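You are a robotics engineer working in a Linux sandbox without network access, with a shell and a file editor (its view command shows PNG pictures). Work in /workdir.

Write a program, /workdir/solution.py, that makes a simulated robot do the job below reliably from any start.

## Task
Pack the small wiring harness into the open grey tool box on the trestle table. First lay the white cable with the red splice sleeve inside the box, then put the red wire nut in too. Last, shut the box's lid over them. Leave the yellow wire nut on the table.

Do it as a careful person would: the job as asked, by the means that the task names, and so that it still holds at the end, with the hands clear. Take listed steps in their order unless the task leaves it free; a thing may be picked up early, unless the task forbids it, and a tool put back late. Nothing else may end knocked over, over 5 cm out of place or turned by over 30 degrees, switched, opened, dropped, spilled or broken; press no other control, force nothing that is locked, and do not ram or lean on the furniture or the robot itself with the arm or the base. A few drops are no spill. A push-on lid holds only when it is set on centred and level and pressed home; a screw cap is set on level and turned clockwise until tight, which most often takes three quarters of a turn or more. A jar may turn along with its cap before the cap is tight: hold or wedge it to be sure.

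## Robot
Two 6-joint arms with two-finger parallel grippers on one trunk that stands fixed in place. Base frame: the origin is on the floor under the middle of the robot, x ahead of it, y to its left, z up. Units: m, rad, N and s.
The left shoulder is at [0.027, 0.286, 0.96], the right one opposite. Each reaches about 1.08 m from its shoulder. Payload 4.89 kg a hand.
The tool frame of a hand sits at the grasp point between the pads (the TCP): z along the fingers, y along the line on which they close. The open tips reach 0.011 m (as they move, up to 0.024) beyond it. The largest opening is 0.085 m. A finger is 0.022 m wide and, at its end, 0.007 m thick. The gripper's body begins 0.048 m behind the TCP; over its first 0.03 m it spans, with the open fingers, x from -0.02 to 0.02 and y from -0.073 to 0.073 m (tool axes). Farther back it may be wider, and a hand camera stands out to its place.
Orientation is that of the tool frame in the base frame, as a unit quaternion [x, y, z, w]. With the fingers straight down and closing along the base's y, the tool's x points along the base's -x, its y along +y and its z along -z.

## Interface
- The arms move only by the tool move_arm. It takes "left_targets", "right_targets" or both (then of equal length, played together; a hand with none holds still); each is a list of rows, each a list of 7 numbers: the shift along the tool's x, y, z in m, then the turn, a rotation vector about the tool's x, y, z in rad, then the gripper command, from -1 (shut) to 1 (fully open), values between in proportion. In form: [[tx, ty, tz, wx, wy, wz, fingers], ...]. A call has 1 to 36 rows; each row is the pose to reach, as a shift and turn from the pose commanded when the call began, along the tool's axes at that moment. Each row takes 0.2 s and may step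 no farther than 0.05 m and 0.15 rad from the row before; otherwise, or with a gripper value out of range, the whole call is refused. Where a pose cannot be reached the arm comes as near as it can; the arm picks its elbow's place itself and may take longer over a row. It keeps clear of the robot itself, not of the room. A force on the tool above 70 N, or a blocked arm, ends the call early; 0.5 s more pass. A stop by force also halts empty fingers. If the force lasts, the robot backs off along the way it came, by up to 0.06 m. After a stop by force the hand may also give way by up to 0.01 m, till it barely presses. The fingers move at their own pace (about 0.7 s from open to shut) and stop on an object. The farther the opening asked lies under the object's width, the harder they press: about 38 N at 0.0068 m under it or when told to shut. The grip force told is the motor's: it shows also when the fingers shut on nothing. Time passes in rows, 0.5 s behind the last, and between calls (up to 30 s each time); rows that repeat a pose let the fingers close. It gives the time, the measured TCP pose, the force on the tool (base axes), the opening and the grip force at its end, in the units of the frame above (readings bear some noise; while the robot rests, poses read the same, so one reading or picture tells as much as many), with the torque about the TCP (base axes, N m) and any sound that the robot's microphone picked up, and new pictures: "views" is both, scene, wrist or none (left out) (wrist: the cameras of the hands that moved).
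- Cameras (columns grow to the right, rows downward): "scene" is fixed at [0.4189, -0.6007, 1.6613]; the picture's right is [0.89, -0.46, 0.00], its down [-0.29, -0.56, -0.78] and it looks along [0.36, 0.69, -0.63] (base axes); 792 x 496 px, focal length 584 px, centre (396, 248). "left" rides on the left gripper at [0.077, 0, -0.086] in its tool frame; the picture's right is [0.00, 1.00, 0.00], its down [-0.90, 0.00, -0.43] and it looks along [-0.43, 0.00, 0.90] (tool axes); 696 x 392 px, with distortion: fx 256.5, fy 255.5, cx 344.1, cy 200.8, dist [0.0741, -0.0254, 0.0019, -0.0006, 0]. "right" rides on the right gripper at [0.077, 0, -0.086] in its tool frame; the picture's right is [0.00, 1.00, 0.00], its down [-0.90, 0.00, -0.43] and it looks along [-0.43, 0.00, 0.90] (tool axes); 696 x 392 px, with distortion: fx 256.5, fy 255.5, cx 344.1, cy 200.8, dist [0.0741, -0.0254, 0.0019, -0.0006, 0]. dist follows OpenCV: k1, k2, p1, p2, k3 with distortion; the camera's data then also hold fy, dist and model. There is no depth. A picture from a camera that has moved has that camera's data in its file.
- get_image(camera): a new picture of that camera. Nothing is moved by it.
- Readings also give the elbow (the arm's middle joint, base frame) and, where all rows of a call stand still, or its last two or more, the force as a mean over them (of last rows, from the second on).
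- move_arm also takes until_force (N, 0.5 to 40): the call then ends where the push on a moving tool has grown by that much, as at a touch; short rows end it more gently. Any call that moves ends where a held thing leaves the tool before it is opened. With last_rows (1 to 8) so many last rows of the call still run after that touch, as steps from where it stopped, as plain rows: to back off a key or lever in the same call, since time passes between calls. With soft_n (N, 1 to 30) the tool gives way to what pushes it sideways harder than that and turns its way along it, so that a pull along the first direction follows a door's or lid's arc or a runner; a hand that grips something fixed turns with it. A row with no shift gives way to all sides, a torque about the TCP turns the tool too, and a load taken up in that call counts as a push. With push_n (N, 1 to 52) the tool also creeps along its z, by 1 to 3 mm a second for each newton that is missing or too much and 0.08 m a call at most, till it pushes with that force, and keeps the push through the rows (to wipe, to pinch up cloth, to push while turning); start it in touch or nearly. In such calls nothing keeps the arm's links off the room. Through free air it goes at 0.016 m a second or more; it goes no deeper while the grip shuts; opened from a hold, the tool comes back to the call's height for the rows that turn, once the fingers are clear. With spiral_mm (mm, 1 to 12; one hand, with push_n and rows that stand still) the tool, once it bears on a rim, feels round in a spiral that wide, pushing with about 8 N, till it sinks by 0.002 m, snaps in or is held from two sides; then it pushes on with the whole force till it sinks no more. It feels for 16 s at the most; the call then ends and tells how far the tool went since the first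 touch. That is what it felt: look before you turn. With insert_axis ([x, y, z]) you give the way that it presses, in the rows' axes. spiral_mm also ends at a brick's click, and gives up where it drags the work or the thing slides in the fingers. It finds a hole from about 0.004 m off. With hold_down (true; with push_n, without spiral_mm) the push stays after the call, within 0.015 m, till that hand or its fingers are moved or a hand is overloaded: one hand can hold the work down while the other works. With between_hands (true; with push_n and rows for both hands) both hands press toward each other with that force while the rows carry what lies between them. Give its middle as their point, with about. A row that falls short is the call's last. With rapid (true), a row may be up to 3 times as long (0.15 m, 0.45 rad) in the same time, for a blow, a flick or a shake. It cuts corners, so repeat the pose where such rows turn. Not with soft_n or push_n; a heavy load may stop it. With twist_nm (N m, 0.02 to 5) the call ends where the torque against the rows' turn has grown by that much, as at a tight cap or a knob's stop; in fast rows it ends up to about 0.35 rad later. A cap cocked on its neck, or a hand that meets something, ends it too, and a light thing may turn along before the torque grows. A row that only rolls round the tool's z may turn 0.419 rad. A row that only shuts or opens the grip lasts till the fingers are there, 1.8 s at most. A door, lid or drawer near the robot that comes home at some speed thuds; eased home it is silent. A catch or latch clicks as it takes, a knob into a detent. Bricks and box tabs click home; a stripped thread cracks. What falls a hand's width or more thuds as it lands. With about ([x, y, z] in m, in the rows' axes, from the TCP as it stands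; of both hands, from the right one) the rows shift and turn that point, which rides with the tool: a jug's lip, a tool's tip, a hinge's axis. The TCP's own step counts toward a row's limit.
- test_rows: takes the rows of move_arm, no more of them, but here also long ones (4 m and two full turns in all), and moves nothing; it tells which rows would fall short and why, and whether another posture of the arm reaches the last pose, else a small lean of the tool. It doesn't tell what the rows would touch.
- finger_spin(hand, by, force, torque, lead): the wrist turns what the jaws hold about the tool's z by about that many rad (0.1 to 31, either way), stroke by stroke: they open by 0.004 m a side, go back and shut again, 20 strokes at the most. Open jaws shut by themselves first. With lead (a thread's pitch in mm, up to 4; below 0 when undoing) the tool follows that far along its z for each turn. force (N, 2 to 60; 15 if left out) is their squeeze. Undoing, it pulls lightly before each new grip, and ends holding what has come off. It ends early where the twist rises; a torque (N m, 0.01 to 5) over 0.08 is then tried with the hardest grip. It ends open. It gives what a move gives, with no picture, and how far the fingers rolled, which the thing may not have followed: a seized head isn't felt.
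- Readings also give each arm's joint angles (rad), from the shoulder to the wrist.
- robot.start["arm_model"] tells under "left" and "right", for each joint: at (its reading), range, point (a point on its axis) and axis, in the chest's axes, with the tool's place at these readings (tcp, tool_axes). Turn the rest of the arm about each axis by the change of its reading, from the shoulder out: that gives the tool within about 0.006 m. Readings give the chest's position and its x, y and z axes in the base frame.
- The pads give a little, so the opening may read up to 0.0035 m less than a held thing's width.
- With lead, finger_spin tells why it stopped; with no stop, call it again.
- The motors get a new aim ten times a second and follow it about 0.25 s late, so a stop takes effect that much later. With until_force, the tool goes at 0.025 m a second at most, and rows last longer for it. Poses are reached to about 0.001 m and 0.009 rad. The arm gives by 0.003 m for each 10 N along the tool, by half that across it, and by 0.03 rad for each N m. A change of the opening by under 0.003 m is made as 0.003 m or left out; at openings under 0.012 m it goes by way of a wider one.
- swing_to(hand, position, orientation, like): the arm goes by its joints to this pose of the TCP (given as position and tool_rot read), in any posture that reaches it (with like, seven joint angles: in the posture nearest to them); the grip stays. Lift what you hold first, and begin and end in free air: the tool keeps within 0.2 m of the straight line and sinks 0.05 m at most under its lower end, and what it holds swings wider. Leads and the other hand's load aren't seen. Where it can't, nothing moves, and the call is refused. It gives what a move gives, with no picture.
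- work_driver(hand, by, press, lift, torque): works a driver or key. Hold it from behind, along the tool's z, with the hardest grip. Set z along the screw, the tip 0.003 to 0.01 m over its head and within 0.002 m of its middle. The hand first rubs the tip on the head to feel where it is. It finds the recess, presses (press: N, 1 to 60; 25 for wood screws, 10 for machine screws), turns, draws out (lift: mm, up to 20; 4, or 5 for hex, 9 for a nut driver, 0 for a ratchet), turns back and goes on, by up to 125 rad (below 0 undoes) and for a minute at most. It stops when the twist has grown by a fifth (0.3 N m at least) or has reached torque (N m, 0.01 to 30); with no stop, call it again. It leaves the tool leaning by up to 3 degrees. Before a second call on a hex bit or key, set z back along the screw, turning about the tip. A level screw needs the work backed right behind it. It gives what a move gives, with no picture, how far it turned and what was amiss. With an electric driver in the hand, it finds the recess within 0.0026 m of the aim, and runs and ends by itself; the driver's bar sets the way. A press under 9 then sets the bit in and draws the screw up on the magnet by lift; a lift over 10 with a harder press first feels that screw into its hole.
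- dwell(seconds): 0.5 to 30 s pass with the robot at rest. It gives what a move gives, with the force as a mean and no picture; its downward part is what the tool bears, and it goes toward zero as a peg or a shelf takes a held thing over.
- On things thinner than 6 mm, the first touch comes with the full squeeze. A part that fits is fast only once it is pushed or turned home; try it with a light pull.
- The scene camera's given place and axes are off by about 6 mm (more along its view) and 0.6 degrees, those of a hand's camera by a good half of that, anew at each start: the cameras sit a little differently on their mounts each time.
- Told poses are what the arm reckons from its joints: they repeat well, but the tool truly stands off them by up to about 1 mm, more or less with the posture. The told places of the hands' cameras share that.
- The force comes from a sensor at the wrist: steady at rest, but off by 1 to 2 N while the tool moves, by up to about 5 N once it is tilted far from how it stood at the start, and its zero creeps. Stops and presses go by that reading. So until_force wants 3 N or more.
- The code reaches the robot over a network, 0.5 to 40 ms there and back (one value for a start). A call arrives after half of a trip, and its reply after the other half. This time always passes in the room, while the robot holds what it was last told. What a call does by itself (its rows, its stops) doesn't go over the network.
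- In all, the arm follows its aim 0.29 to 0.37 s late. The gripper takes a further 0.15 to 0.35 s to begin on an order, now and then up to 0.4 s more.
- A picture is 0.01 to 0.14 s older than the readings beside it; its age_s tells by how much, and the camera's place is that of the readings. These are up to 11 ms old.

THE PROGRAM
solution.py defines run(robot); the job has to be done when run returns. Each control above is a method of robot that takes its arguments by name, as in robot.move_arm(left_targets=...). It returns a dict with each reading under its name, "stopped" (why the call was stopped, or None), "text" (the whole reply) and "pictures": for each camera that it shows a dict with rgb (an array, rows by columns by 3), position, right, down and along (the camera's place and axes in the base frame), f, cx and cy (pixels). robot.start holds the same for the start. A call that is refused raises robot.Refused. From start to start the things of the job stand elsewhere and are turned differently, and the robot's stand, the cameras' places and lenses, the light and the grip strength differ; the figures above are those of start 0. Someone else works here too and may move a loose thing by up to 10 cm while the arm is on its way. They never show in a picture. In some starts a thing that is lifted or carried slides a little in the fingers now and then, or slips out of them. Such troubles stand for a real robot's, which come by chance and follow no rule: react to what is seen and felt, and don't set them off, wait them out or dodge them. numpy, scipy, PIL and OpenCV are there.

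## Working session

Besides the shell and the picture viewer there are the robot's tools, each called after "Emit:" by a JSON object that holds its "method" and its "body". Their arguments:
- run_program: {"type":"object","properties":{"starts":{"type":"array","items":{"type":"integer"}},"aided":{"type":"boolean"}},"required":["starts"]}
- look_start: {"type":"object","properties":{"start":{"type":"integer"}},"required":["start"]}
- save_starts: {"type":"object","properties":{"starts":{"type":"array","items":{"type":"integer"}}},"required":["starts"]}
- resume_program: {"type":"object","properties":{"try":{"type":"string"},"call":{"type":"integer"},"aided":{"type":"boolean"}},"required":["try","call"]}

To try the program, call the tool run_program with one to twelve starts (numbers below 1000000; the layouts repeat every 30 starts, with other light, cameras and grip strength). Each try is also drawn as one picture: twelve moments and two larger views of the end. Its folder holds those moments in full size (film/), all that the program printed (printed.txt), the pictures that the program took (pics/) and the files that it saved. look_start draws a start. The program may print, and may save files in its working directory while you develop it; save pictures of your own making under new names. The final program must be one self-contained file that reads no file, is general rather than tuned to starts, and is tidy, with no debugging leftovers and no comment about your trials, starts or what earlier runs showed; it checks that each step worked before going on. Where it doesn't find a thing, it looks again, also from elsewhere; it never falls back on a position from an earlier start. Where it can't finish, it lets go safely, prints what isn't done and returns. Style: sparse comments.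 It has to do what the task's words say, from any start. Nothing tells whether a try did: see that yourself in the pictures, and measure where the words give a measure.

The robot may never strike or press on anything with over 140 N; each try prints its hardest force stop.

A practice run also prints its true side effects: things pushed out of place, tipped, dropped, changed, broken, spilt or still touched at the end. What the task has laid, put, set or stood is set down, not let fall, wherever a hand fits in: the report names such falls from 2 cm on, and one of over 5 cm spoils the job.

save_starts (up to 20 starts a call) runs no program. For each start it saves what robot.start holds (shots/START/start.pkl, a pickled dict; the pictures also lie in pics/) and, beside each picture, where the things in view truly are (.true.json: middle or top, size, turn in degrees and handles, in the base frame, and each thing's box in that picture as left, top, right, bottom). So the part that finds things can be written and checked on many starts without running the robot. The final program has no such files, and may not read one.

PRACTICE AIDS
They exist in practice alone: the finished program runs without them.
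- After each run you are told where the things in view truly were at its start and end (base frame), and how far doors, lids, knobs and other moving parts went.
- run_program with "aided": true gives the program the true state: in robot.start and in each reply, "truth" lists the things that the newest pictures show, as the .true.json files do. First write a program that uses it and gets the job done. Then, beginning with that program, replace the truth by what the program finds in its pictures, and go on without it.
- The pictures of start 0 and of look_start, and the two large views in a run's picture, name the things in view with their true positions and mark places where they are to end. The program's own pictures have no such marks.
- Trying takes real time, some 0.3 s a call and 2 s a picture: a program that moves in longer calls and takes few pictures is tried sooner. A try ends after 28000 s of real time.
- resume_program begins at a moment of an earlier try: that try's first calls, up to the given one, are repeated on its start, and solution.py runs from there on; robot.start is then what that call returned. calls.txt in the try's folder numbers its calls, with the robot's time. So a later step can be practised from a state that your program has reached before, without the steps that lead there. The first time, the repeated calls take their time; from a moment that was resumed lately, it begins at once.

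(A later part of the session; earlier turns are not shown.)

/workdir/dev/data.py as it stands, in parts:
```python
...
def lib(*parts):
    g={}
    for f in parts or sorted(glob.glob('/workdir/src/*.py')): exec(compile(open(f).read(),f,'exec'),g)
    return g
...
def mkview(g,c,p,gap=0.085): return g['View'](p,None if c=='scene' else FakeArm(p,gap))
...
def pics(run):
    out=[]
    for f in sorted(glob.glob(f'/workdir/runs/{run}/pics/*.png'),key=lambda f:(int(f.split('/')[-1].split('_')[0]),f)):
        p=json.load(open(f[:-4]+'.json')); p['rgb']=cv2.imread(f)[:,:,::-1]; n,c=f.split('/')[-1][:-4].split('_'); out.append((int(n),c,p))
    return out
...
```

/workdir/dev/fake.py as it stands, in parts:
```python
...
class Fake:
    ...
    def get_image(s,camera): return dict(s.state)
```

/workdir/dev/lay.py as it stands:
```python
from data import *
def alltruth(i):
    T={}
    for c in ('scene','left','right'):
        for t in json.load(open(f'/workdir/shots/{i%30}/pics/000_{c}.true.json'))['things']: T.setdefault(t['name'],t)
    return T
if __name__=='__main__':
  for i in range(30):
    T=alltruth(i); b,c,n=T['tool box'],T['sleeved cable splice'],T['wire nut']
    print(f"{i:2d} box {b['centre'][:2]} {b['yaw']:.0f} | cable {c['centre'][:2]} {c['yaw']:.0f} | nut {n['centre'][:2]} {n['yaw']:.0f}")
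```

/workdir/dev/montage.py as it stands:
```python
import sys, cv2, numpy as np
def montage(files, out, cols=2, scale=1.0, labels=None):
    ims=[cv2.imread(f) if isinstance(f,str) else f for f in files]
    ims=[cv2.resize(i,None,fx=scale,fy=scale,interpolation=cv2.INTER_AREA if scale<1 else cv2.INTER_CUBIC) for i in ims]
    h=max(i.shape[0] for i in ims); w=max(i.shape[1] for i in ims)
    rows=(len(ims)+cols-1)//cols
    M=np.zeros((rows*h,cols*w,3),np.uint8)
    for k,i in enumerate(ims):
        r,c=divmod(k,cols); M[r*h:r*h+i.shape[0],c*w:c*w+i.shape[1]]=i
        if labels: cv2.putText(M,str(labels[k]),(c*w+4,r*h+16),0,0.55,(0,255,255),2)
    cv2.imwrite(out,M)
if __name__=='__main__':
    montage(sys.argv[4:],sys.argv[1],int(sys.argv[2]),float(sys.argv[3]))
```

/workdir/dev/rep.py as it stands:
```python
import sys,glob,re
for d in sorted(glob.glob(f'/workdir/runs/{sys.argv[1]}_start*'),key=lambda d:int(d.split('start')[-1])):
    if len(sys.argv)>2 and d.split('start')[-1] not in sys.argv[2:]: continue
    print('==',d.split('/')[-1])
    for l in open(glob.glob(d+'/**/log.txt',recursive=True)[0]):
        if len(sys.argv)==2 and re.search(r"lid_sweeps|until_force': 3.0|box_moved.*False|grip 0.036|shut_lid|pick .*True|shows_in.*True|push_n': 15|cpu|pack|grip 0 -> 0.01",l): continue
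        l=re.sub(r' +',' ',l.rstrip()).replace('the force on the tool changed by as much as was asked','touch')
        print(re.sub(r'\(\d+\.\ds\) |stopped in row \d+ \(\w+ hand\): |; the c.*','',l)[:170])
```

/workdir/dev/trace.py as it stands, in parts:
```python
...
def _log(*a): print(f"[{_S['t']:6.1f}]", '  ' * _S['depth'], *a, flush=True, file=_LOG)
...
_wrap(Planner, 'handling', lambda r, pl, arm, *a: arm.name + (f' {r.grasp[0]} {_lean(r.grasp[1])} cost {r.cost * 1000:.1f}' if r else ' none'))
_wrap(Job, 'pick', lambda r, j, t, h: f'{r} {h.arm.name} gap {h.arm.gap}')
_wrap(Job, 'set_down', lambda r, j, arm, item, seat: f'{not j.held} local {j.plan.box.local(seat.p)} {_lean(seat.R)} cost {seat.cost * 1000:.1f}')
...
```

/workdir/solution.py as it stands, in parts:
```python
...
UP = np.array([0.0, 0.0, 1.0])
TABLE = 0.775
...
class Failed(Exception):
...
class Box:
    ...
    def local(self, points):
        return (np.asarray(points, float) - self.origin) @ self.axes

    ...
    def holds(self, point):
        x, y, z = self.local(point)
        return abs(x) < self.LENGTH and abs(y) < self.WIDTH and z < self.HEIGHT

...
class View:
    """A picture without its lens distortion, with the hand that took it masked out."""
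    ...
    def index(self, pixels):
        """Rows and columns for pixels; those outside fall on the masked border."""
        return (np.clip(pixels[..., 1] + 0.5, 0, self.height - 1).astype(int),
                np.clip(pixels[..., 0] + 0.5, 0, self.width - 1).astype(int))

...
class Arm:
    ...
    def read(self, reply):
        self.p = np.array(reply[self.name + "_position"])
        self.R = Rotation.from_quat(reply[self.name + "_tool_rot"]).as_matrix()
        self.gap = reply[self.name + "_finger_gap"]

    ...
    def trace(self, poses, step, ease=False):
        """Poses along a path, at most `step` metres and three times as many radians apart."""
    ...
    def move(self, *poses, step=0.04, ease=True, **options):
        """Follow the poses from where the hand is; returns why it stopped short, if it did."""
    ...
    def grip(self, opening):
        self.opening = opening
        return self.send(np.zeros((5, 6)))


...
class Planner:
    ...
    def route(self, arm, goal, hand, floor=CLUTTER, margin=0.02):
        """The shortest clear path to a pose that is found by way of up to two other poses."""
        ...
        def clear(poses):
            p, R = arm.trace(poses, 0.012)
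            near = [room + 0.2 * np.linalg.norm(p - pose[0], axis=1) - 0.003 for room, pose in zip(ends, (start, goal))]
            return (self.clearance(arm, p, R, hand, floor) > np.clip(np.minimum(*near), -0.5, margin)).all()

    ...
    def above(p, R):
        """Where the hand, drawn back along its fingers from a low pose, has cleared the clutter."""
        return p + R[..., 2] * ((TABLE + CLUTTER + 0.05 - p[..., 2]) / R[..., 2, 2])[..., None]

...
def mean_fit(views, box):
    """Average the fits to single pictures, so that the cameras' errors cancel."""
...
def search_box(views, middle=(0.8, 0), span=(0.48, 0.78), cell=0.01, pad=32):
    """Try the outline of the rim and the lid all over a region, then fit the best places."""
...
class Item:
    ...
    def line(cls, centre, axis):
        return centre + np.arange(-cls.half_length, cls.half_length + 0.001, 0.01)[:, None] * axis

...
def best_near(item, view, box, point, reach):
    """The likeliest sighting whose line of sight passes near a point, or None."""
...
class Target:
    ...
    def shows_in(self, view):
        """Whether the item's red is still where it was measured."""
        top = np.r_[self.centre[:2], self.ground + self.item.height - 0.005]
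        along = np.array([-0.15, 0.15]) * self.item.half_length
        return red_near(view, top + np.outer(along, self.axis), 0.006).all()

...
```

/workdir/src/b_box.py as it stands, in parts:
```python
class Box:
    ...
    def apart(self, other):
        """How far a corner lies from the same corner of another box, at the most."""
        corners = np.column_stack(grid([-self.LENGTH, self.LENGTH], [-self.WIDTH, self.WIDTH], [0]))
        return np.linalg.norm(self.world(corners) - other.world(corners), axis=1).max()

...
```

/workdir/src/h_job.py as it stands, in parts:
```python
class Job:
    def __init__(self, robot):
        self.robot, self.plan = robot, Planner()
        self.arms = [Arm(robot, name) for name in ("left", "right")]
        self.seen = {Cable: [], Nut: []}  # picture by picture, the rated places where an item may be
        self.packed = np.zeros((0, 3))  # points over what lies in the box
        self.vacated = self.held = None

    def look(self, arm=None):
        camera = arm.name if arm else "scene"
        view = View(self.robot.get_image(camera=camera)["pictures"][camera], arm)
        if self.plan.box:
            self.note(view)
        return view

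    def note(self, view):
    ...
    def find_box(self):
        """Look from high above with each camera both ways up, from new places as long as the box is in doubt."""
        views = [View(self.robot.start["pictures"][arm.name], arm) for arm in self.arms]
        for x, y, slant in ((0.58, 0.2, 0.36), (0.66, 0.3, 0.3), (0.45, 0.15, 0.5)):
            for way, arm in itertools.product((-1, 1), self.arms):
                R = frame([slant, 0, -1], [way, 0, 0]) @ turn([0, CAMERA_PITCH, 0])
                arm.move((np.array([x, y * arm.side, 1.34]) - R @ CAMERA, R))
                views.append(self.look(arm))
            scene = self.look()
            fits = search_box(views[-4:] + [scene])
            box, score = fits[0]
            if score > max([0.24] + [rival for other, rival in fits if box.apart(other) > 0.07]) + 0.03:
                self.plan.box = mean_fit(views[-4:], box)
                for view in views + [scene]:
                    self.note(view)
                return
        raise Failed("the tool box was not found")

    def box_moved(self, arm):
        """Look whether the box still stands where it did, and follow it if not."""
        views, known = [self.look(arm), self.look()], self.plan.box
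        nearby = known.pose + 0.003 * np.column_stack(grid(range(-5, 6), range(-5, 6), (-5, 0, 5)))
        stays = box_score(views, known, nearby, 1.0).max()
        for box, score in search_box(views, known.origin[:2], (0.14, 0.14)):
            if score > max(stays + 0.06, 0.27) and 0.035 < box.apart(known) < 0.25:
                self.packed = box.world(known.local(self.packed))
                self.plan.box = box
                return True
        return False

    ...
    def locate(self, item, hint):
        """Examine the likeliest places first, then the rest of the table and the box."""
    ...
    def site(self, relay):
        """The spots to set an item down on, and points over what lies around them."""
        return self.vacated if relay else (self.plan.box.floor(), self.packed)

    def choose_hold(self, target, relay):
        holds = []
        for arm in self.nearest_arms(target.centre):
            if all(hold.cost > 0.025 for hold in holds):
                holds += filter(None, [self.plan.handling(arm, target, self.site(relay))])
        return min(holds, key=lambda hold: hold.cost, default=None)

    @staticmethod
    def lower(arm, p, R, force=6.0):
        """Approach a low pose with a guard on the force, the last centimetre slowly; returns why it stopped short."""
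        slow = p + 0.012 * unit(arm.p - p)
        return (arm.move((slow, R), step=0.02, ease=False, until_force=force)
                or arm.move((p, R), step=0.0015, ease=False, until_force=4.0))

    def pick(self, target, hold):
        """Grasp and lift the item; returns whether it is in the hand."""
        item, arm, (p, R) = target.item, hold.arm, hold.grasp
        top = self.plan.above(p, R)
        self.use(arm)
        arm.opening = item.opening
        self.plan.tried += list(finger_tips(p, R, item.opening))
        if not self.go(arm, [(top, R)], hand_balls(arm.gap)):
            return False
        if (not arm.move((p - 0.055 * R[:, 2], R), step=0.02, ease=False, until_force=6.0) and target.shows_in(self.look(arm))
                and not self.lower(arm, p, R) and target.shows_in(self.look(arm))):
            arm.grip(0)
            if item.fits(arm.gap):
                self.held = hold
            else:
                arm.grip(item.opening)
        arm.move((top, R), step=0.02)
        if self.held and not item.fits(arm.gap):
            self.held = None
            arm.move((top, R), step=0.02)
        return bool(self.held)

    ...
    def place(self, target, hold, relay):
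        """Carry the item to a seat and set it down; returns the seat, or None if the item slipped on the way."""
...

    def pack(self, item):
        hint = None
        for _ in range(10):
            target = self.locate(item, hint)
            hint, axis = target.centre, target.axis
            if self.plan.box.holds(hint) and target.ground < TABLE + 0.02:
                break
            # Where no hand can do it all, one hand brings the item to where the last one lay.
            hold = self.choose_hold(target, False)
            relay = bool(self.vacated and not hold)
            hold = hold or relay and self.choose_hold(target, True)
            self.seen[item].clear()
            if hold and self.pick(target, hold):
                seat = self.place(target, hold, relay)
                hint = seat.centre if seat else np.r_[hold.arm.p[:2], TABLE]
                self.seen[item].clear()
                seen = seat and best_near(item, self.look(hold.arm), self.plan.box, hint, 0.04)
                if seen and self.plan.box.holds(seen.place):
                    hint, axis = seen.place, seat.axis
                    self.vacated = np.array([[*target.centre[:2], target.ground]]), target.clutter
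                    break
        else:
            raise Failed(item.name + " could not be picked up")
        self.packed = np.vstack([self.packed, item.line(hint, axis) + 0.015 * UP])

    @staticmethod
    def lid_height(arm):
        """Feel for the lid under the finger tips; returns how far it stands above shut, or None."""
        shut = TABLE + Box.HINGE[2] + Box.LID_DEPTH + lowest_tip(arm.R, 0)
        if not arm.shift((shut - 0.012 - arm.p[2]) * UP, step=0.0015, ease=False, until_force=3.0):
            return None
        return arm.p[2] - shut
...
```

View /workdir/view/a.png

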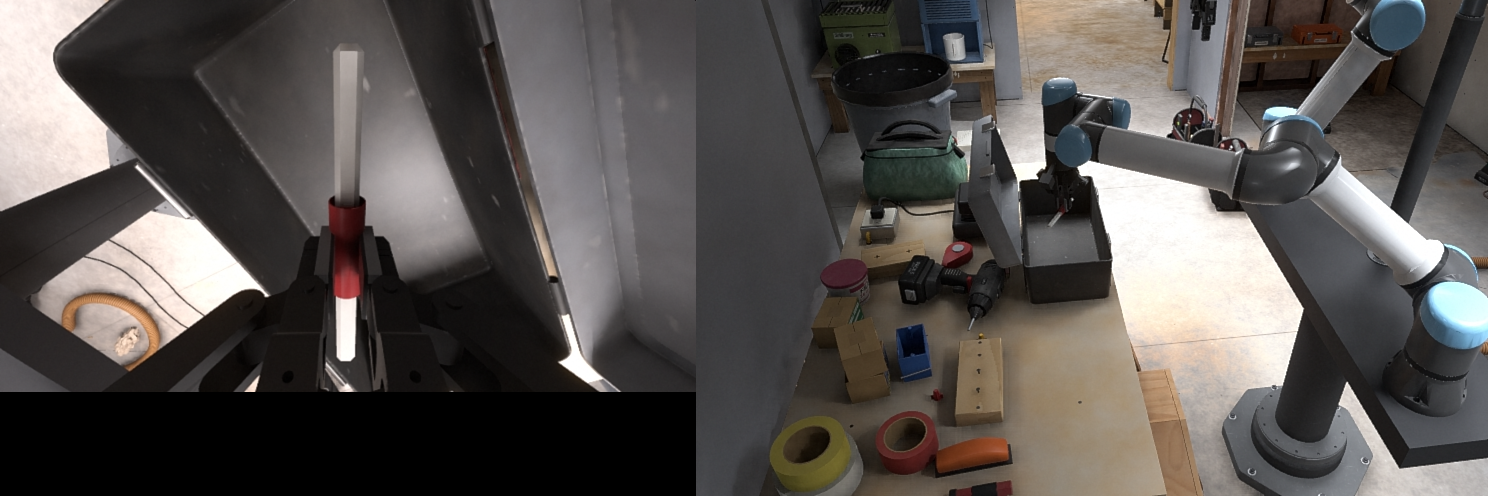

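```bash
cd /workdir; cat > dev/t_moved.py <<'E'
from data import *
from lay import alltruth
import time,re
g=lib(); np.set_printoptions(precision=0,suppress=True,linewidth=220)
Box=g['Box']; rng=np.random.default_rng(0)
def err(pose,b): return np.r_[(pose[:2]-b['centre'][:2])*1000,(np.degrees(pose[2])-b['yaw']+180)%360-180]
def check(views,known):
    nearby = known.pose + 0.003 * np.column_stack(g['grid'](range(-5, 6), range(-5, 6), (-5, 0, 5)))
    stays = g['box_score'](views, known, nearby, 1.0).max()
    F=[(b,s) for b,s in g['search_box'](views, known.origin[:2], (0.14, 0.14)) if 0.035<b.apart(known)<0.25]
    return stays,F[0] if F else (known,0)
for d in sorted(glob.glob('/workdir/runs/01[2-5]_*'))[int(sys.argv[1])::2]:
    run=d.split('/')[-1]; i=int(run.split('start')[1]); P=pics(run); b=alltruth(i)['tool box']
    l=[l for l in open(glob.glob(d+'/**/log.txt',recursive=True)[0]) if 'find_box' in l][0]
    m=re.search(r'\[ ?([-\d.]+) +([-\d.]+) *\] ([-\d.]+)',l[9:]); known=Box(float(m[1]),float(m[2]),np.radians(float(m[3])))
    S=[k for k,(n,c,p) in enumerate(P) if c=='scene' and n>0]
    scene=mkview(g,'scene',P[S[0]][2])
    seen=[bb for bb,s in g['search_box']([scene],known.origin[:2],(0.05,0.05)) if bb.apart(known)<0.07]
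    e=seen[0].origin-known.origin if seen else np.zeros(3)
    out=f'{run} cal {e[:2]*1000} {np.degrees(seen[0].pose[2]-known.pose[2]):.1f}'
    for k in S[1:]:
        v=mkview(g,'scene',P[k][2]); v.eye=v.eye-e
        V=[mkview(g,P[k-1][1],P[k-1][2],0.012),v]
        stays,(bb,s)=check(V,known)
        a=rng.uniform(0,6.28); fake=Box(*(known.pose+[0.07*np.cos(a),0.07*np.sin(a),0]))
        st2,(b2,s2)=check(V,fake)
        out+=f' | {stays:.2f} {s:.2f}{"!" if s>max(stays+0.06,0.27) else ""} fake {st2:.2f} {s2:.2f} {err(b2.pose,b)}{"" if s2>max(st2+0.06,0.27) else "?"}'
    print(out,flush=True)
E
cd dev; (python3 t_moved.py 0 > /tmp/m0 & python3 t_moved.py 1 > /tmp/m1; wait); cat /tmp/m0 /tmp/m1
```

```text
012_start110 cal [ 8. -2.] 0.2 | 0.47 0.30 fake 0.11 0.49 [-1.  5.  1.] | 0.48 0.42 fake 0.10 0.48 [-2.  6.  1.] | 0.47 0.34 fake 0.33 0.48 [0. 3. 0.]
012_start97 cal [ -4. -16.] -0.2 | 0.50 0.30 fake 0.15 0.51 [ 4.  5. -0.] | 0.51 0.35 fake 0.13 0.51 [ 4.  4. -0.] | 0.42 0.31 fake 0.17 0.43 [2. 4. 1.]
013_start125 cal [ 7. 11.] -1.0 | 0.49 0.29 fake 0.19 0.49 [-1.  1. -1.] | 0.49 0.25 fake 0.31 0.49 [-1. -0. -1.] | 0.33 0.22 fake 0.16 0.34 [-1.  0. -1.]
013_start128 cal [  2. -10.] -0.6 | 0.42 0.27 fake 0.15 0.44 [-2. -4. -1.] | 0.40 0.25 fake 0.23 0.42 [-2. -4. -0.] | 0.60 0.34 fake 0.18 0.60 [-0. -0.  0.]
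013_start130 cal [-9.  9.] 0.0 | 0.46 0.32 fake 0.17 0.46 [ 2. -4.  0.] | 0.49 0.37 fake 0.12 0.49 [ 1. -2.  0.] | 0.58 0.37 fake 0.35 0.58 [ 4. -5. -0.]
014_start133 cal [ 5. 11.] 1.1 | 0.50 0.30 fake 0.10 0.50 [-2. -4.  1.] | 0.52 0.36 fake 0.13 0.53 [-1. -5. -0.] | 0.52 0.32 fake 0.11 0.53 [-1. -4.  1.]
014_start137 cal [-10. -17.] -0.0 | 0.42 0.33 fake 0.26 0.42 [-1.  3. -1.] | 0.39 0.21 fake 0.10 0.39 [ 0.  0. -0.] | 0.59 0.36 fake 0.23 0.59 [ 2.  2. -0.]
014_start139 cal [-5.  9.] 1.1 | 0.63 0.42 fake 0.15 0.62 [-4. -4.  1.] | 0.61 0.18 fake 0.17 0.61 [-4. -4.  1.] | 0.59 0.43 fake 0.12 0.60 [-3. -4.  1.]
015_start143 cal [ -9. -38.] -1.1 | 0.58 0.34 fake 0.10 0.59 [-4.  2. -1.] | 0.59 0.33 fake 0.10 0.60 [-4.  3. -1.] | 0.57 0.27 fake 0.24 0.58 [-3.  4. -0.] | 0.62 0.36 fake 0.25 0.63 [-3.  1. -0.]
015_start146 cal [  2. -19.] 0.5 | 0.49 0.30 fake 0.15 0.49 [0. 1. 1.] | 0.43 0.29 fake 0.15 0.44 [1. 1. 1.] | 0.63 0.39 fake 0.18 0.63 [-1.  2.  1.]
015_start149 cal [ -9. -13.] -0.2 | 0.49 0.33 fake 0.18 0.49 [0. 4. 1.] | 0.52 0.39 fake 0.13 0.52 [-0.  4.  0.] | 0.51 0.35 fake 0.33 0.52 [-1.  2.  0.]
012_start111 cal [1. 1.] -0.3 | 0.40 0.34 fake 0.17 0.41 [ 4. -2.  0.] | 0.42 0.26 fake 0.26 0.44 [ 3. -3. -0.] | 0.55 0.31 fake 0.30 0.56 [ 3. -2. -0.]
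013_start124 cal [-4. 11.] -0.5 | 0.54 0.38 fake 0.20 0.54 [3. 2. 1.] | 0.54 0.36 fake 0.23 0.55 [2. 1. 0.] | 0.55 0.35 fake 0.12 0.56 [3. 0. 0.]
013_start126 cal [-15. -23.] -0.5 | 0.51 0.30 fake 0.16 0.52 [-2.  2. -0.] | 0.54 0.33 fake 0.31 0.54 [-2.  3. -0.] | 0.55 0.33 fake 0.11 0.56 [-1.  0.  0.]
013_start129 cal [-7.  5.] 0.5 | 0.57 0.34 fake 0.14 0.58 [-4. -1.  1.] | 0.57 0.38 fake 0.16 0.58 [-6. -1.  1.] | 0.61 0.35 fake 0.24 0.63 [-2. -2.  1.]
014_start132 cal [12.  0.] 0.1 | 0.55 0.36 fake 0.14 0.55 [-3. -3.  0.] | 0.56 0.16 fake 0.17 0.56 [-3. -1.  0.] | 0.62 0.29 fake 0.36 0.63 [-3. -0.  0.]
014_start135 cal [ 10. -21.] -0.1 | 0.54 0.34 fake 0.19 0.55 [ 2. -1.  0.] | 0.51 0.34 fake 0.17 0.52 [-2.  2.  1.] | 0.58 0.20 fake 0.20 0.59 [-1.  2.  0.]
014_start138 cal [-8.  3.] 0.3 | 0.41 0.27 fake 0.21 0.42 [ 1. 11.  0.] | 0.47 0.29 fake 0.12 0.47 [ 2. 11.  0.] | 0.47 0.28 fake 0.19 0.48 [ 1. -1.  0.]
015_start142 cal [15.  5.] 0.3 | 0.57 0.34 fake 0.15 0.59 [-2.  0.  0.] | 0.60 0.35 fake 0.12 0.60 [-1.  3.  0.] | 0.60 0.35 fake 0.06 0.60 [-0.  1. -0.]
015_start145 cal [11.  6.] -0.8 | 0.51 0.23 fake 0.17 0.52 [ 3. -4. -0.] | 0.50 0.24 fake 0.16 0.52 [ 2. -6. -1.] | 0.51 0.38 fake 0.23 0.52 [-0. -3.  0.]
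015_start148 cal [ 3. -4.] -0.4 | 0.37 0.28 fake 0.18 0.32 [-0. 10. -1.] | 0.45 0.32 fake 0.19 0.45 [ 1.  1. -1.] | 0.63 0.39 fake 0.17 0.64 [ 3.  2. -1.]
```

```bash
cd /workdir; python3 dev/brief.py 012 013 014 015; grep -h "left the tool" runs/0*/log.txt runs/0*/*/log.txt 2>/dev/null | cut -c1-140; ls runs/015_start143
```

```text
012_start97 box[3, 4] L C l2 g12 SLIP@63z0.92 L C l4 g12 SLIP@103z0.97 thud nogo L L C l1 g12 set | L N l16 GONE@190 L L N l9 g15 set | click shut 
012_start110 box[0, 7] L C l2 g12 set | L N l18 g16 set | click shut 
012_start111 box[4, -2] L C l- r7 g12 set | L N l- r20 g14 set | click shut 
013_start124 box[3, 0] L C l1 g12 SLIP@74z0.98 thud nogo L C l1 g12 set | L N l5 g15 SLIP@177z0.88 L N l5 g16 set | click shut 
013_start125 box[-1, 0] L C l2 g12 SLIP@65z0.88 L C l2 g10 set | L N l8 g16 set | click shut 
013_start126 box[-1, 1] L C l2 TOUCH4@62 L L C l2 g12 set | L N l7 g16 set | click shut 
013_start128 box[-1, -4] L C l6 g12 set | L N l17 g16 set | click shut 
013_start129 box[-5, -1] L C l9 g12 set | L N l19 GONE@113 L L N l16 g15 set | click shut 
013_start130 box[1, -2] L C l3 g12 set | L N l2 g16 set | click shut 
014_start132 box[-3, 0] L C l2 g12 set | L N l11 GONE@123 L L N l10 g14 set | click shut 
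014_start133 box[-1, -4] L C l15 g12 set | L N l26 r- g15 set | click shut 
014_start135 box[0, 2] L C l2 g12 set | L N l21 GONE@126 L N l29 r- GONE@168 L N l28 r- GONE@210 L N l29 r- g14 set | click shut 
014_start137 box[0, 0] L C l11 g12 SLIP@72z0.98 thud nogo L C l29 r- g11 SLIP@111z0.86 L C l26 r- g12 set | L N l28 r- g14 set | click shut 
014_start138 box[2, 0] L C l3 GONE@61 L L C l3 g12 set | L N l21 g12 set | click shut 
014_start139 box[-4, -4] L C l13 GONE@64 L L C l12 g12 set | L N l17 g15 set | click shut 
015_start142 box[-1, 0] L C l2 g12 set | L N l12 g16 set | click shut 
015_start143 box[-4, 2] L C l2 GONE@60 L L C l2 g12 SLIP@102z0.97 thud nogo L L C l2 g12 BOXMOVED set | L N l15 g14 set | click shut 
015_start145 box[1, -3] L C l13 g12 set | L N l23 g18 set | click shut 
015_start146 box[0, 1] L C l2 g12 set | L N l36 r- g16 set | click shut 
015_start148 box[2, 2] L C l10 g12 set | L N l25 r- g16 set | click shut 
015_start149 box[0, 1] L C l2 g12 set | L N l12 g15 set | click shut 
[  89.4]      . left {} [0.6865 0.2464 0.8614] F [-0.4  0.4 -0.5] gap 0.0 stopped in row 5 (left hand): the held thing left the tool; the co
[  58.0]    . left {} [0.7083 0.0499 0.9982] F [ 0.9  0.5 -0.5] gap 0.0 stopped in row 7 (left hand): the held thing left the tool; the comm
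[  97.7]    . left {} [0.7405 0.0888 0.9831] F [0.7 0.2 0. ] gap 0.0 stopped in row 4 (left hand): the held thing left the tool; the command
[ 138.5]    . left {} [0.76   0.1199 0.9883] F [ 0.6  0.7 -0.2] gap 0.0 stopped in row 5 (left hand): the held thing left the tool; the comm
[  63.7]      . left {} [0.6856 0.3391 0.9257] F [-0.1 -0.7 -0.6] gap 0.0 stopped in row 9 (left hand): the held thing left the tool; the co
[ 103.0]    . left {} [0.6857 0.0744 0.9785] F [ 0.1  0.  -0.4] gap 0.0 stopped in row 12 (left hand): the held thing left the tool; the com
[  74.5]    . left {} [0.7787 0.1449 0.987 ] F [ 0.5 -0.1  0.4] gap 0.0 stopped in row 6 (left hand): the held thing left the tool; the comm
[ 177.9]      . left {} [0.8629 0.2245 0.8841] F [0.1 0.9 0.3] gap 0.0 stopped in row 6 (left hand): the held thing left the tool; the comma
[  65.4]      . left {} [0.7034 0.2845 0.8848] F [-0.2 -0.2 -0.2] gap 0.0 stopped in row 6 (left hand): the held thing left the tool; the co
[  72.3]    . left {} [ 0.6971 -0.0428  0.9899] F [ 0.4 -0.4  0.8] gap 0.0 stopped in row 11 (left hand): the held thing left the tool; the 
[ 111.6]      . left {} [0.6214 0.021  0.863 ] F [-0.5  0.1 -1. ] gap 0.0 stopped in row 5 (left hand): the held thing left the tool; the co
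[ 102.6]    . left {} [0.7636 0.2234 0.9771] F [ 0.1 -1.   0.6] gap 0.0 stopped in row 6 (left hand): the held thing left the tool; the comm
calls.txt
film
film.png
log.txt
pics
printed.txt
solution.py
```

```bash
cd /workdir; rm -rf src_v1; cp -r src src_v1; python3 - <<'E'
import re
p='src/h_job.py'; s=open(p).read()
def rep(a,b):
    global s
    assert s.count(a)==1,a
    s=s.replace(a,b)
rep('''        self.vacated = self.held = None

''','''        self.scene_error = np.zeros(3)
        self.vacated = self.held = None

''')
rep('''        view = View(self.robot.get_image(camera=camera)["pictures"][camera], arm)
        if self.plan.box:
''','''        view = View(self.robot.get_image(camera=camera)["pictures"][camera], arm)
        if not arm:
            view.eye -= self.scene_error
        if self.plan.box:
''')
rep('''                self.plan.box = mean_fit(views[-4:], box)
                for view in views + [scene]:
''','''                self.plan.box = box = mean_fit(views[-4:], box)
                shown = [fit for fit, _ in search_box([scene], box.origin[:2], (0.05, 0.05)) if fit.apart(box) < 0.07]
                self.scene_error = (shown + [box])[0].origin - box.origin
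                for view in views + [scene]:
''')
rep("max(stays + 0.06, 0.27)","max(stays + 0.1, 0.27)")
rep('''    def pick(self, target, hold):
        """Grasp and lift the item; returns whether it is in the hand."""
''','''    def pick(self, target, hold, watch):
        """Grasp and lift the item, watching on the way down that it stays put; returns whether it is in the hand."""
        def gone():
            return watch and not target.shows_in(self.look(arm))

''')
rep('''        if (not arm.move((p - 0.055 * R[:, 2], R), step=0.02, ease=False, until_force=6.0) and target.shows_in(self.look(arm))
                and not self.lower(arm, p, R) and target.shows_in(self.look(arm))):
''','''        near = p - 0.055 * R[:, 2], R
        if not (arm.move(near, step=0.02, ease=False, until_force=6.0) or gone() or self.lower(arm, p, R) or gone()):
''')
a=s.index('    def pack(self, item):'); b=s.index('    @staticmethod\n    def lid_height')
s=s[:a]+'''    def pack(self, item):
        hint = seat = None
        for attempt in range(12):
            target = self.locate(item, hint)
            # If it is found again at the same place, it was only hidden from the hand's camera.
            watch = hint is None or np.linalg.norm(target.centre - hint) > 0.005
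            hint, axis = target.centre, target.axis
            inside = self.plan.box.holds(hint) and target.ground < TABLE + 0.02
            # What has fallen into the box is laid down anew, if a hand can get at it.
            hold = None if inside and (seat or attempt > 5) else self.choose_hold(target, False)
            if inside and not hold:
                break
            # Where no hand can do it all, one hand brings the item to where the last one lay.
            relay = bool(self.vacated and not hold)
            hold = hold or relay and self.choose_hold(target, True)
            self.seen[item].clear()
            if hold and self.pick(target, hold, watch):
                seat = self.place(target, hold, relay)
                hint = seat.centre if seat else np.r_[hold.arm.p[:2], TABLE]
                self.seen[item].clear()
                seen = seat and best_near(item, self.look(hold.arm), self.plan.box, hint, 0.04)
                if seen and self.plan.box.holds(seen.place):
                    hint, axis = seen.place, seat.axis
                    if not inside:
                        self.vacated = np.array([[*target.centre[:2], target.ground]]), target.clutter
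                    break
        else:
            raise Failed(item.name + " could not be picked up")
        self.packed = np.vstack([self.packed, item.line(hint, axis) + 0.015 * UP])

'''+s[b:]
open(p,'w').write(s)
p='dev/trace.py'; s=open(p).read()
rep("lambda r, j, t, h: f'{r} {h.arm.name}","lambda r, j, t, h, w: f'{r} {h.arm.name}")
open(p,'w').write(s)
E
cat > dev/hook.py <<'E'

# ---- dev hook: open the fingers on the way, to try the recovery ----
_H = {'left': {Cable: 1, Nut: 1}}
_rng = np.random.default_rng()
_place = Job.place
def _drop(job, target, hold, relay):
    arm, item = hold.arm, target.item
    if _H['left'][item] > 0:
        _H['left'][item] -= 1
        seats = job.plan.seats(arm, target, hold.grasp, hold.hand, job.site(relay))
        top = (job.plan.above(seats[0].p, seats[0].R), seats[0].R)
        path = job.plan.route(arm, top, hold.hand)
        P, R = arm.trace([(arm.p, arm.R), *path], 0.03)
        k = int(_rng.uniform(*SHARE[item is Nut]) * (len(P) - 1))
        arm.move(*zip(P[:k + 1], R[:k + 1]), ease=False)
        _log(f'HOOK{job.plan.box.local(arm.p).round(2)}')
        arm.grip(0.03); arm.grip(0); job.held = None
        return None
    return _place(job, target, hold, relay)
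Job.place = _drop
E
cat > build.sh <<'E'
#!/bin/sh
cd /workdir
if [ "$1" = final ]; then cat src/*.py > solution.py; else cat src/*.py dev/trace.py > solution.py; fi
if [ "$1" = hook ]; then echo "SHARE = $2" >> solution.py; cat dev/hook.py >> solution.py; fi
python3 -c "import ast;ast.parse(open('solution.py').read())" && wc -l solution.py
E
./build.sh
```

```text
1226 solution.py
```

```bash
cd /workdir; ./build.sh hook "[(0.4, 1.0), (0.0, 1.0)]"
```

```text
1247 solution.py
```

Emit:
{"method": "run_program", "body": {"starts": [150,153,157,161,164,171], "aided": true}}

```text
start 150: the program ran to its end; ended at 460 s after 188 calls; force stops 0; side effects: table wirenut1 was dropped, not set down; wire nut was let fall 20 cm into its place; picture: runs/016_start150/film.png
truly, at the start (base frame, m): sleeved cable splice middle [0.391, 0.118, 0.78], turned 92.0 degrees; tool box middle [0.889, -0.047, 0.836], turned 4.0 degrees; wire nut middle [0.671, 0.273, 0.788], turned 99.0 degrees; tool box lid middle [0.876, 0.127, 0.992], turned to 105.0 degrees (shut 0.0, open 105.0)
truly, at the end (base frame, m): sleeved cable splice middle [0.838, -0.051, 0.784], turned 34.0 degrees; tool box middle [0.889, -0.047, 0.836], turned 4.0 degrees; wire nut middle [0.773, -0.052, 0.786], turned -4.0 degrees; tool box lid middle [0.876, 0.127, 0.992], turned to 105.0 degrees (shut 0.0, open 105.0)
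truly, parts that move: tool box lid turns from 0 (shut) to 105 (open) degrees: 105 at the start, 105 to 105 on the way, 105 at the end; screw gun chuck turns from 0 (shut) to 360 (open) degrees: -0 at the start, -0 to -0 on the way, -0 at the end; second cleat screw slides from 0 (shut) to 10 (open) mm: 0 at the start, 0 to 0 on the way, 0 at the end; first cleat screw slides from 0 (shut) to 10 (open) mm: 0 at the start, 0 to 0 on the way, 0 at the end; third cleat screw slides from 0 (shut) to 16 (open) mm: -0 at the start, -0 to -0 on the way, -0 at the end; screw gun direction switch slides from 0 (shut) to 8 (open) mm: 0 at the start, 0 to 0 on the way, 0 at the end; screw gun trigger slides from 0 (shut) to 8 (open) mm: -0 at the start, -0 to -0 on the way, -0 at the end; table charger switch turns from 0 (shut) to 52 (open) degrees: -0 at the start, -0 to -0 on the way, -0 at the end
Not done: put the red wire nut in, shut the lid (the red wire nut was not found)

start 153: the program ran to its end; ended at 387 s after 183 calls; force stops 0; side effects: splice red was dropped, not set down; sleeved cable splice was let fall 16 cm into its place; picture: runs/016_start153/film.png
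truly, at the start (base frame, m): sleeved cable splice middle [0.758, 0.26, 0.78], turned 152.0 degrees; tool box middle [0.74, -0.2, 0.836], turned -90.0 degrees; wire nut middle [0.884, 0.238, 0.788], turned -138.0 degrees; tool box lid middle [0.915, -0.2, 0.992], turned to 105.0 degrees (shut 0.0, open 105.0)
truly, at the end (base frame, m): sleeved cable splice middle [0.743, -0.125, 0.784], turned -121.0 degrees; tool box middle [0.74, -0.2, 0.836], turned -90.0 degrees; wire nut middle [0.754, -0.223, 0.786], turned -142.0 degrees; tool box lid middle [0.915, -0.2, 0.992], turned to 105.0 degrees (shut 0.0, open 105.0)
truly, parts that move: tool box lid turns from 0 (shut) to 105 (open) degrees: 105 at the start, 105 to 105 on the way, 105 at the end; screw gun chuck turns from 0 (shut) to 360 (open) degrees: -0 at the start, -0 to -0 on the way, -0 at the end; screw gun direction switch slides from 0 (shut) to 8 (open) mm: 0 at the start, 0 to 0 on the way, 0 at the end; screw gun trigger slides from 0 (shut) to 8 (open) mm: -0 at the start, -0 to -0 on the way, -0 at the end; third cleat screw slides from 0 (shut) to 16 (open) mm: -0 at the start, -0 to -0 on the way, -0 at the end; pack five release button turns from 0 (shut) to 12 (open) degrees: -0 at the start, -0 to -0 on the way, -0 at the end; second cleat screw slides from 0 (shut) to 10 (open) mm: 0 at the start, 0 to 0 on the way, 0 at the end; first cleat screw slides from 0 (shut) to 10 (open) mm: 0 at the start, 0 to 0 on the way, 0 at the end
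Not done: put the red wire nut in, shut the lid (the red wire nut was not found)

start 157: the program ran to its end; ended at 329 s after 186 calls; force stops 0; side effects: splice red was dropped, not set down; sleeved cable splice was let fall 9 cm into its place; picture: runs/016_start157/film.png
truly, at the start (base frame, m): sleeved cable splice middle [0.686, 0.339, 0.78], turned 125.0 degrees; tool box middle [0.69, -0.15, 0.836], turned -90.0 degrees; wire nut middle [0.977, 0.232, 0.788], turned 70.0 degrees; tool box lid middle [0.865, -0.15, 0.992], turned to 105.0 degrees (shut 0.0, open 105.0)
truly, at the end (base frame, m): sleeved cable splice middle [0.702, 0.077, 0.78], turned 175.0 degrees; tool box middle [0.69, -0.15, 0.837], turned -90.0 degrees; wire nut middle [0.977, 0.232, 0.788], turned 70.0 degrees; tool box lid middle [0.865, -0.15, 0.992], turned to 105.0 degrees (shut 0.0, open 105.0)
truly, parts that move: tool box lid turns from 0 (shut) to 105 (open) degrees: 105 at the start, 105 to 105 on the way, 105 at the end; screw gun chuck turns from 0 (shut) to 360 (open) degrees: -0 at the start, -0 to -0 on the way, -0 at the end; screw gun direction switch slides from 0 (shut) to 8 (open) mm: 0 at the start, 0 to 0 on the way, 0 at the end; third cleat screw slides from 0 (shut) to 16 (open) mm: -0 at the start, -0 to -0 on the way, -0 at the end; screw gun trigger slides from 0 (shut) to 8 (open) mm: -0 at the start, -0 to -0 on the way, -0 at the end; second cleat screw slides from 0 (shut) to 10 (open) mm: 0 at the start, 0 to 0 on the way, 0 at the end; pack five release button turns from 0 (shut) to 12 (open) degrees: -0 at the start, -0 to -0 on the way, -0 at the end; first cleat screw slides from 0 (shut) to 10 (open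) mm: 0 at the start, 0 to 0 on the way, 0 at the end
Not done: lay the cable in the box, put the red wire nut in, shut the lid (the cable could not be picked up)

start 161: the program ran to its end; ended at 461 s after 217 calls; force stops 0; side effects: none; picture: runs/016_start161/film.png
truly, at the start (base frame, m): sleeved cable splice middle [0.696, 0.166, 0.78], turned -104.0 degrees; tool box middle [0.69, -0.15, 0.836], turned -90.0 degrees; wire nut middle [0.942, 0.12, 0.788], turned 63.0 degrees; tool box lid middle [0.865, -0.15, 0.992], turned to 105.0 degrees (shut 0.0, open 105.0)
truly, at the end (base frame, m): sleeved cable splice middle [0.691, -0.076, 0.785], turned -120.0 degrees; tool box middle [0.69, -0.15, 0.836], turned -90.0 degrees; wire nut middle [0.691, -0.174, 0.786], turned 34.0 degrees; tool box lid middle [0.865, -0.15, 0.992], turned to 105.0 degrees (shut 0.0, open 105.0)
truly, parts that move: tool box lid turns from 0 (shut) to 105 (open) degrees: 105 at the start, 105 to 105 on the way, 105 at the end; screw gun chuck turns from 0 (shut) to 360 (open) degrees: -0 at the start, -0 to -0 on the way, -0 at the end; screw gun direction switch slides from 0 (shut) to 8 (open) mm: 0 at the start, 0 to 0 on the way, 0 at the end; screw gun trigger slides from 0 (shut) to 8 (open) mm: -0 at the start, -0 to -0 on the way, -0 at the end; pack five release button turns from 0 (shut) to 12 (open) degrees: -0 at the start, -0 to -0 on the way, -0 at the end; third cleat screw slides from 0 (shut) to 16 (open) mm: -0 at the start, -0 to -0 on the way, -0 at the end; second cleat screw slides from 0 (shut) to 10 (open) mm: 0 at the start, 0 to 0 on the way, 0 at the end; first cleat screw slides from 0 (shut) to 10 (open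) mm: 0 at the start, 0 to 0 on the way, 0 at the end
Not done: put the red wire nut in, shut the lid (the red wire nut was not found)

start 164: the program ran to its end; ended at 610 s after 258 calls; force stops 0; side effects: none; picture: runs/016_start164/film.png
truly, at the start (base frame, m): sleeved cable splice middle [0.782, 0.384, 0.78], turned 161.0 degrees; tool box middle [0.717, -0.06, 0.836], turned 82.0 degrees; wire nut middle [0.886, 0.254, 0.788], turned 3.0 degrees; tool box lid middle [0.544, -0.035, 0.992], turned to 105.0 degrees (shut 0.0, open 105.0)
truly, at the end (base frame, m): sleeved cable splice middle [0.71, 0.019, 0.784], turned 51.0 degrees; tool box middle [0.717, -0.06, 0.836], turned 82.0 degrees; wire nut middle [0.697, -0.071, 0.786], turned 38.0 degrees; tool box lid middle [0.544, -0.035, 0.992], turned to 105.0 degrees (shut 0.0, open 105.0)
truly, parts that move: tool box lid turns from 0 (shut) to 105 (open) degrees: 105 at the start, 105 to 105 on the way, 105 at the end; screw gun chuck turns from 0 (shut) to 360 (open) degrees: -0 at the start, -0 to -0 on the way, -0 at the end; second cleat screw slides from 0 (shut) to 10 (open) mm: 0 at the start, 0 to 0 on the way, 0 at the end; third cleat screw slides from 0 (shut) to 16 (open) mm: -0 at the start, -0 to -0 on the way, -0 at the end; first cleat screw slides from 0 (shut) to 10 (open) mm: 0 at the start, 0 to 0 on the way, 0 at the end; screw gun direction switch slides from 0 (shut) to 8 (open) mm: 0 at the start, 0 to 0 on the way, 0 at the end; screw gun trigger slides from 0 (shut) to 8 (open) mm: -0 at the start, -0 to -0 on the way, -0 at the end; pack five release button turns from 0 (shut) to 12 (open) degrees: -0 at the start, -0 to -0 on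 the way, -0 at the end
Not done: put the red wire nut in, shut the lid (the red wire nut was not found)

start 171: the program ran to its end; ended at 446 s after 182 calls; force stops 0; side effects: table wirenut1 was dropped, not set down; wire nut was let fall 17 cm into its place; picture: runs/016_start171/film.png
truly, at the start (base frame, m): sleeved cable splice middle [0.452, -0.062, 0.78], turned -50.0 degrees; tool box middle [0.861, -0.032, 0.836], turned 5.0 degrees; wire nut middle [0.501, 0.143, 0.788], turned 64.0 degrees; tool box lid middle [0.845, 0.142, 0.992], turned to 105.0 degrees (shut 0.0, open 105.0)
truly, at the end (base frame, m): sleeved cable splice middle [0.811, -0.039, 0.784], turned -145.0 degrees; tool box middle [0.861, -0.032, 0.836], turned 5.0 degrees; wire nut middle [0.725, -0.05, 0.786], turned 30.0 degrees; tool box lid middle [0.845, 0.142, 0.992], turned to 105.0 degrees (shut 0.0, open 105.0); mesh tape roll middle [0.34, 0.48, 0.851], turned 90.0 degrees
truly, parts that move: tool box lid turns from 0 (shut) to 105 (open) degrees: 105 at the start, 105 to 105 on the way, 105 at the end; screw gun chuck turns from 0 (shut) to 360 (open) degrees: -0 at the start, -0 to -0 on the way, -0 at the end; second cleat screw slides from 0 (shut) to 10 (open) mm: 0 at the start, 0 to 0 on the way, 0 at the end; first cleat screw slides from 0 (shut) to 10 (open) mm: 0 at the start, 0 to 0 on the way, 0 at the end; third cleat screw slides from 0 (shut) to 16 (open) mm: -0 at the start, -0 to -0 on the way, -0 at the end; screw gun direction switch slides from 0 (shut) to 8 (open) mm: 0 at the start, 0 to 0 on the way, 0 at the end; screw gun trigger slides from 0 (shut) to 8 (open) mm: -0 at the start, -0 to -0 on the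 way, -0 at the end; pack five release button turns from 0 (shut) to 12 (open) degrees: -0 at the start, -0 to -0 on the way, -0 at the end
Not done: put the red wire nut in, shut the lid (the red wire nut was not found)
```

```bash
cd /workdir; python3 dev/brief.py 016; python3 dev/rep.py 016 153 | cut -c1-170 | head -50
```

```text
016_start150 box[0, 1] L C l- r4 GONE@72 L L C l- r2 g12 HOOK[-0.33 0.02 0.21] thud g0 L C l- r1 g12 set | L N l- r11 g13 HOOK[-0.2 0.07 0.24] thud g0 L L L L L L L L L L L STOP w 3 (left hand): the arm was blocked (forearm on something outside); the comm [] nogo L L L L L L L L L L L L L L L L L L L L L Not done: put the red wire nut in, shut the lid (the red wire nut was not found)
016_start153 box[2, 2] L C l2 g12 HOOK[-0.1 0. 0.2] thud g0 L C0.779 l0 g12 set | L N l9 g16 HOOK[-0.26 0.05 0.2 ] thud g0 L L N l3 g19 set L L L L L L L L L L L L L L L l L L L L L L L L L L L L L L L L Not done: put the red wire nut in, shut the lid (the red wire nut was not found)
016_start157 box[0, 2] L C l2 g12 HOOK[-0.25 -0. 0.2 ] g0 L C l23 g0 L C l42 r39 SLIP@162z0.80 g0 L C l- r- L C l- r- L C l- r- L C l- r- L C l- r- L C l- r- L C l- r- L C l- r- L C l- r- Not done: lay the cable in the box, put the red wire nut in, shut the lid (the cable could not be picked up)
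016_start161 box[2, 0] L C l1 g12 HOOK[-0.14 0. 0.2 ] g0 L L C0.779 l0 g10 set | L N l25 r- g24 HOOK[-0.25 0.09 0.24] thud g0 L L N l3 g18 set L L L L L L L L L L L L L L L L L L L L m-none l L m-none L l L L m-none L L L L L L Not done: put the red wire nut in, shut the lid (the red wire nut was not found)
016_start164 box[-2, 2] L C l13 g12 HOOK[ 0.34 -0.03 0.21] thud g0 L L C l14 g12 set | L N l24 g14 HOOK[ 0.24 -0.04 0.21] thud g0 L L L L L m-none L L L L L L N l25 r25 GONE@290 L N l31 r25 g0 L N l25 r33 g14 set L L L L L L L L L L L L L L L L L L L L L L L L L L L L L L L L Not done: put the red wire nut in, shut the lid (the red wire nut was not found)
== 016_start153
[ 19.5] find_box [ 0.7422 -0.1978] 269.2 err [2.1807 2.1612] -0.8
[ 39.6] look_at [0.756 0.2553 0.782 ] left 2413
[ 51.6] measure the cable [0.7581 0.2605 0.7837] r 1.00 yaw 151 ground 0.775 miss 0.6 pts 84 ERR [0.1 0.5 3.7]
[ 51.6] handling left [0.7581 0.2605 0.801 ] z [ 0. 0. -1.] y [0.48 0.88 0. ] cost 2.9
[ 60.6] shows_in True
[ 65.5] shows_in True
[ 68.1] grip 0 -> 0.012 [0.7578 0.2603 0.8017]
[ 71.1] pick True left gap 0.012
[ 75.7] HOOK[-0.1 0. 0.2]
[ 77.8] !! heard: thud
[ 77.8] grip 0.03 -> 0.0296 [ 0.7466 -0.1003 0.9756]
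[ 80.0] grip 0 -> 0.0 [ 0.7456 -0.1001 0.9756]
[ 83.1] look_at [ 0.7456 -0.1001 0.775 ] left 1264
[ 99.4] measure the cable [ 0.7488 -0.1004 0.7874] r 1.00 yaw 62 ground 0.779 miss 0.6 pts 942 ERR [-0.2 1.6 3.4]
[ 99.4] handling left [ 0.7488 -0.1004 0.805 ] z [ 0. 0. -1.] y [-0.88 0.48 0. ] cost 0.7
[ 113.6] shows_in True
[ 118.4] shows_in True
[ 120.7] grip 0 -> 0.012 [ 0.7488 -0.0999 0.8049]
[ 123.8] pick True left gap 0.012
[ 124.8] box_moved False [ 0.7422 -0.1978] 269.2 err [2.1807 2.1612] -0.8
[ 138.0] grip 0.036 -> 0.0357 [ 0.7435 -0.1229 0.8029]
[ 141.1] set_down True local [-0.075 -0. 0.03 ] z [ 0. 0. -1.] y [-0.86 0.51 0. ] cost 0.1
[ 141.1] pack the cable [-0.073 -0.0003 0.026 ]
[ 145.1] look_at [0.888 0.2465 0.782 ] left 1466
[ 160.2] measure the red wire nut [0.8838 0.2391 0.783 ] r 1.00 yaw 46 ground 0.775 miss 0.4 pts 2025 ERR [-0.2 1.1 -5. ]
[ 160.2] handling left [0.8804 0.239 0.8025] z [ 0.17 0. -0.98] y [-0.03 1. 0. ] cost 9.5
[ 173.2] shows_in True
[ 178.2] shows_in True
[ 180.5] grip 0 -> 0.0155 [0.8811 0.2392 0.8022]
[ 183.6] pick True left gap 0.0151
[ 186.2] HOOK[-0.26 0.05 0.2 ]
[ 188.3] !! heard: thud
[ 188.3] grip 0.03 -> 0.03 [0.7998 0.0581 0.9802]
[ 190.4] grip 0 -> 0.0 [0.7998 0.0581 0.9802]
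[ 194.7] look_at [0.7998 0.0581 0.775 ] left 1577
[ 197.0] look_at [0.7377 0.1103 0.782 ] left 2357
[ 210.2] measure the red wire nut [0.7388 0.1104 0.7831] r 0.27 yaw 136 ground 0.775 miss 0.3 pts 378 ERR [ 1.8 -0.6 1.1]
[ 210.2] handling left [0.7363 0.1127 0.8025] z [ 0.13 -0.12 -0.98] y [0.69 0.72 0. ] cost 3.8
[ 222.2] shows_in True
[ 226.9] shows_in True
[ 229.3] grip 0 -> 0.0191 [0.7364 0.1136 0.8031]
[ 232.3] pick True left gap 0.0189
[ 236.7] box_moved False [ 0.7422 -0.1978] 269.2 err [2.1807 2.1612] -0.8
[ 247.9] . left {'until_force': 4.0} [ 0.7556 -0.2204 0.807 ] F [-0.2 -0.1 1.6] gap 0.0189 touch
[ 250.0] grip 0.036 -> 0.0359 [ 0.7556 -0.2204 0.807 ]
[ 253.1] set_down True local [0.022 0.0133 0.0315] z [ 0.08 -0.15 -0.98] y [0.87 0.49 0. ] cost 1.5
[ 264.1] look_at [ 0.7568 -0.223 0.786 ] right 1819
[ 266.1] look_at [ 0.7568 -0.223 0.786 ] right 1819
[ 268.1] look_at [ 0.7408 -0.2978 0.775 ] right 1819Traceback (most recent call last):
  File "/workdir/dev/brief.py", line 10, in <module>
    elif 'measure' in l: out.append('m-none' if 'none' in l else ('C' if 'cable' in l else 'N')+(m(r'ground (\S+)',l).group(1) if 'ground 0.775' not in l else ''))
                                                                                                 ^^^^^^^^^^^^^^^^^^^^^^^^^^
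AttributeError: 'NoneType' object has no attribute 'group'
```

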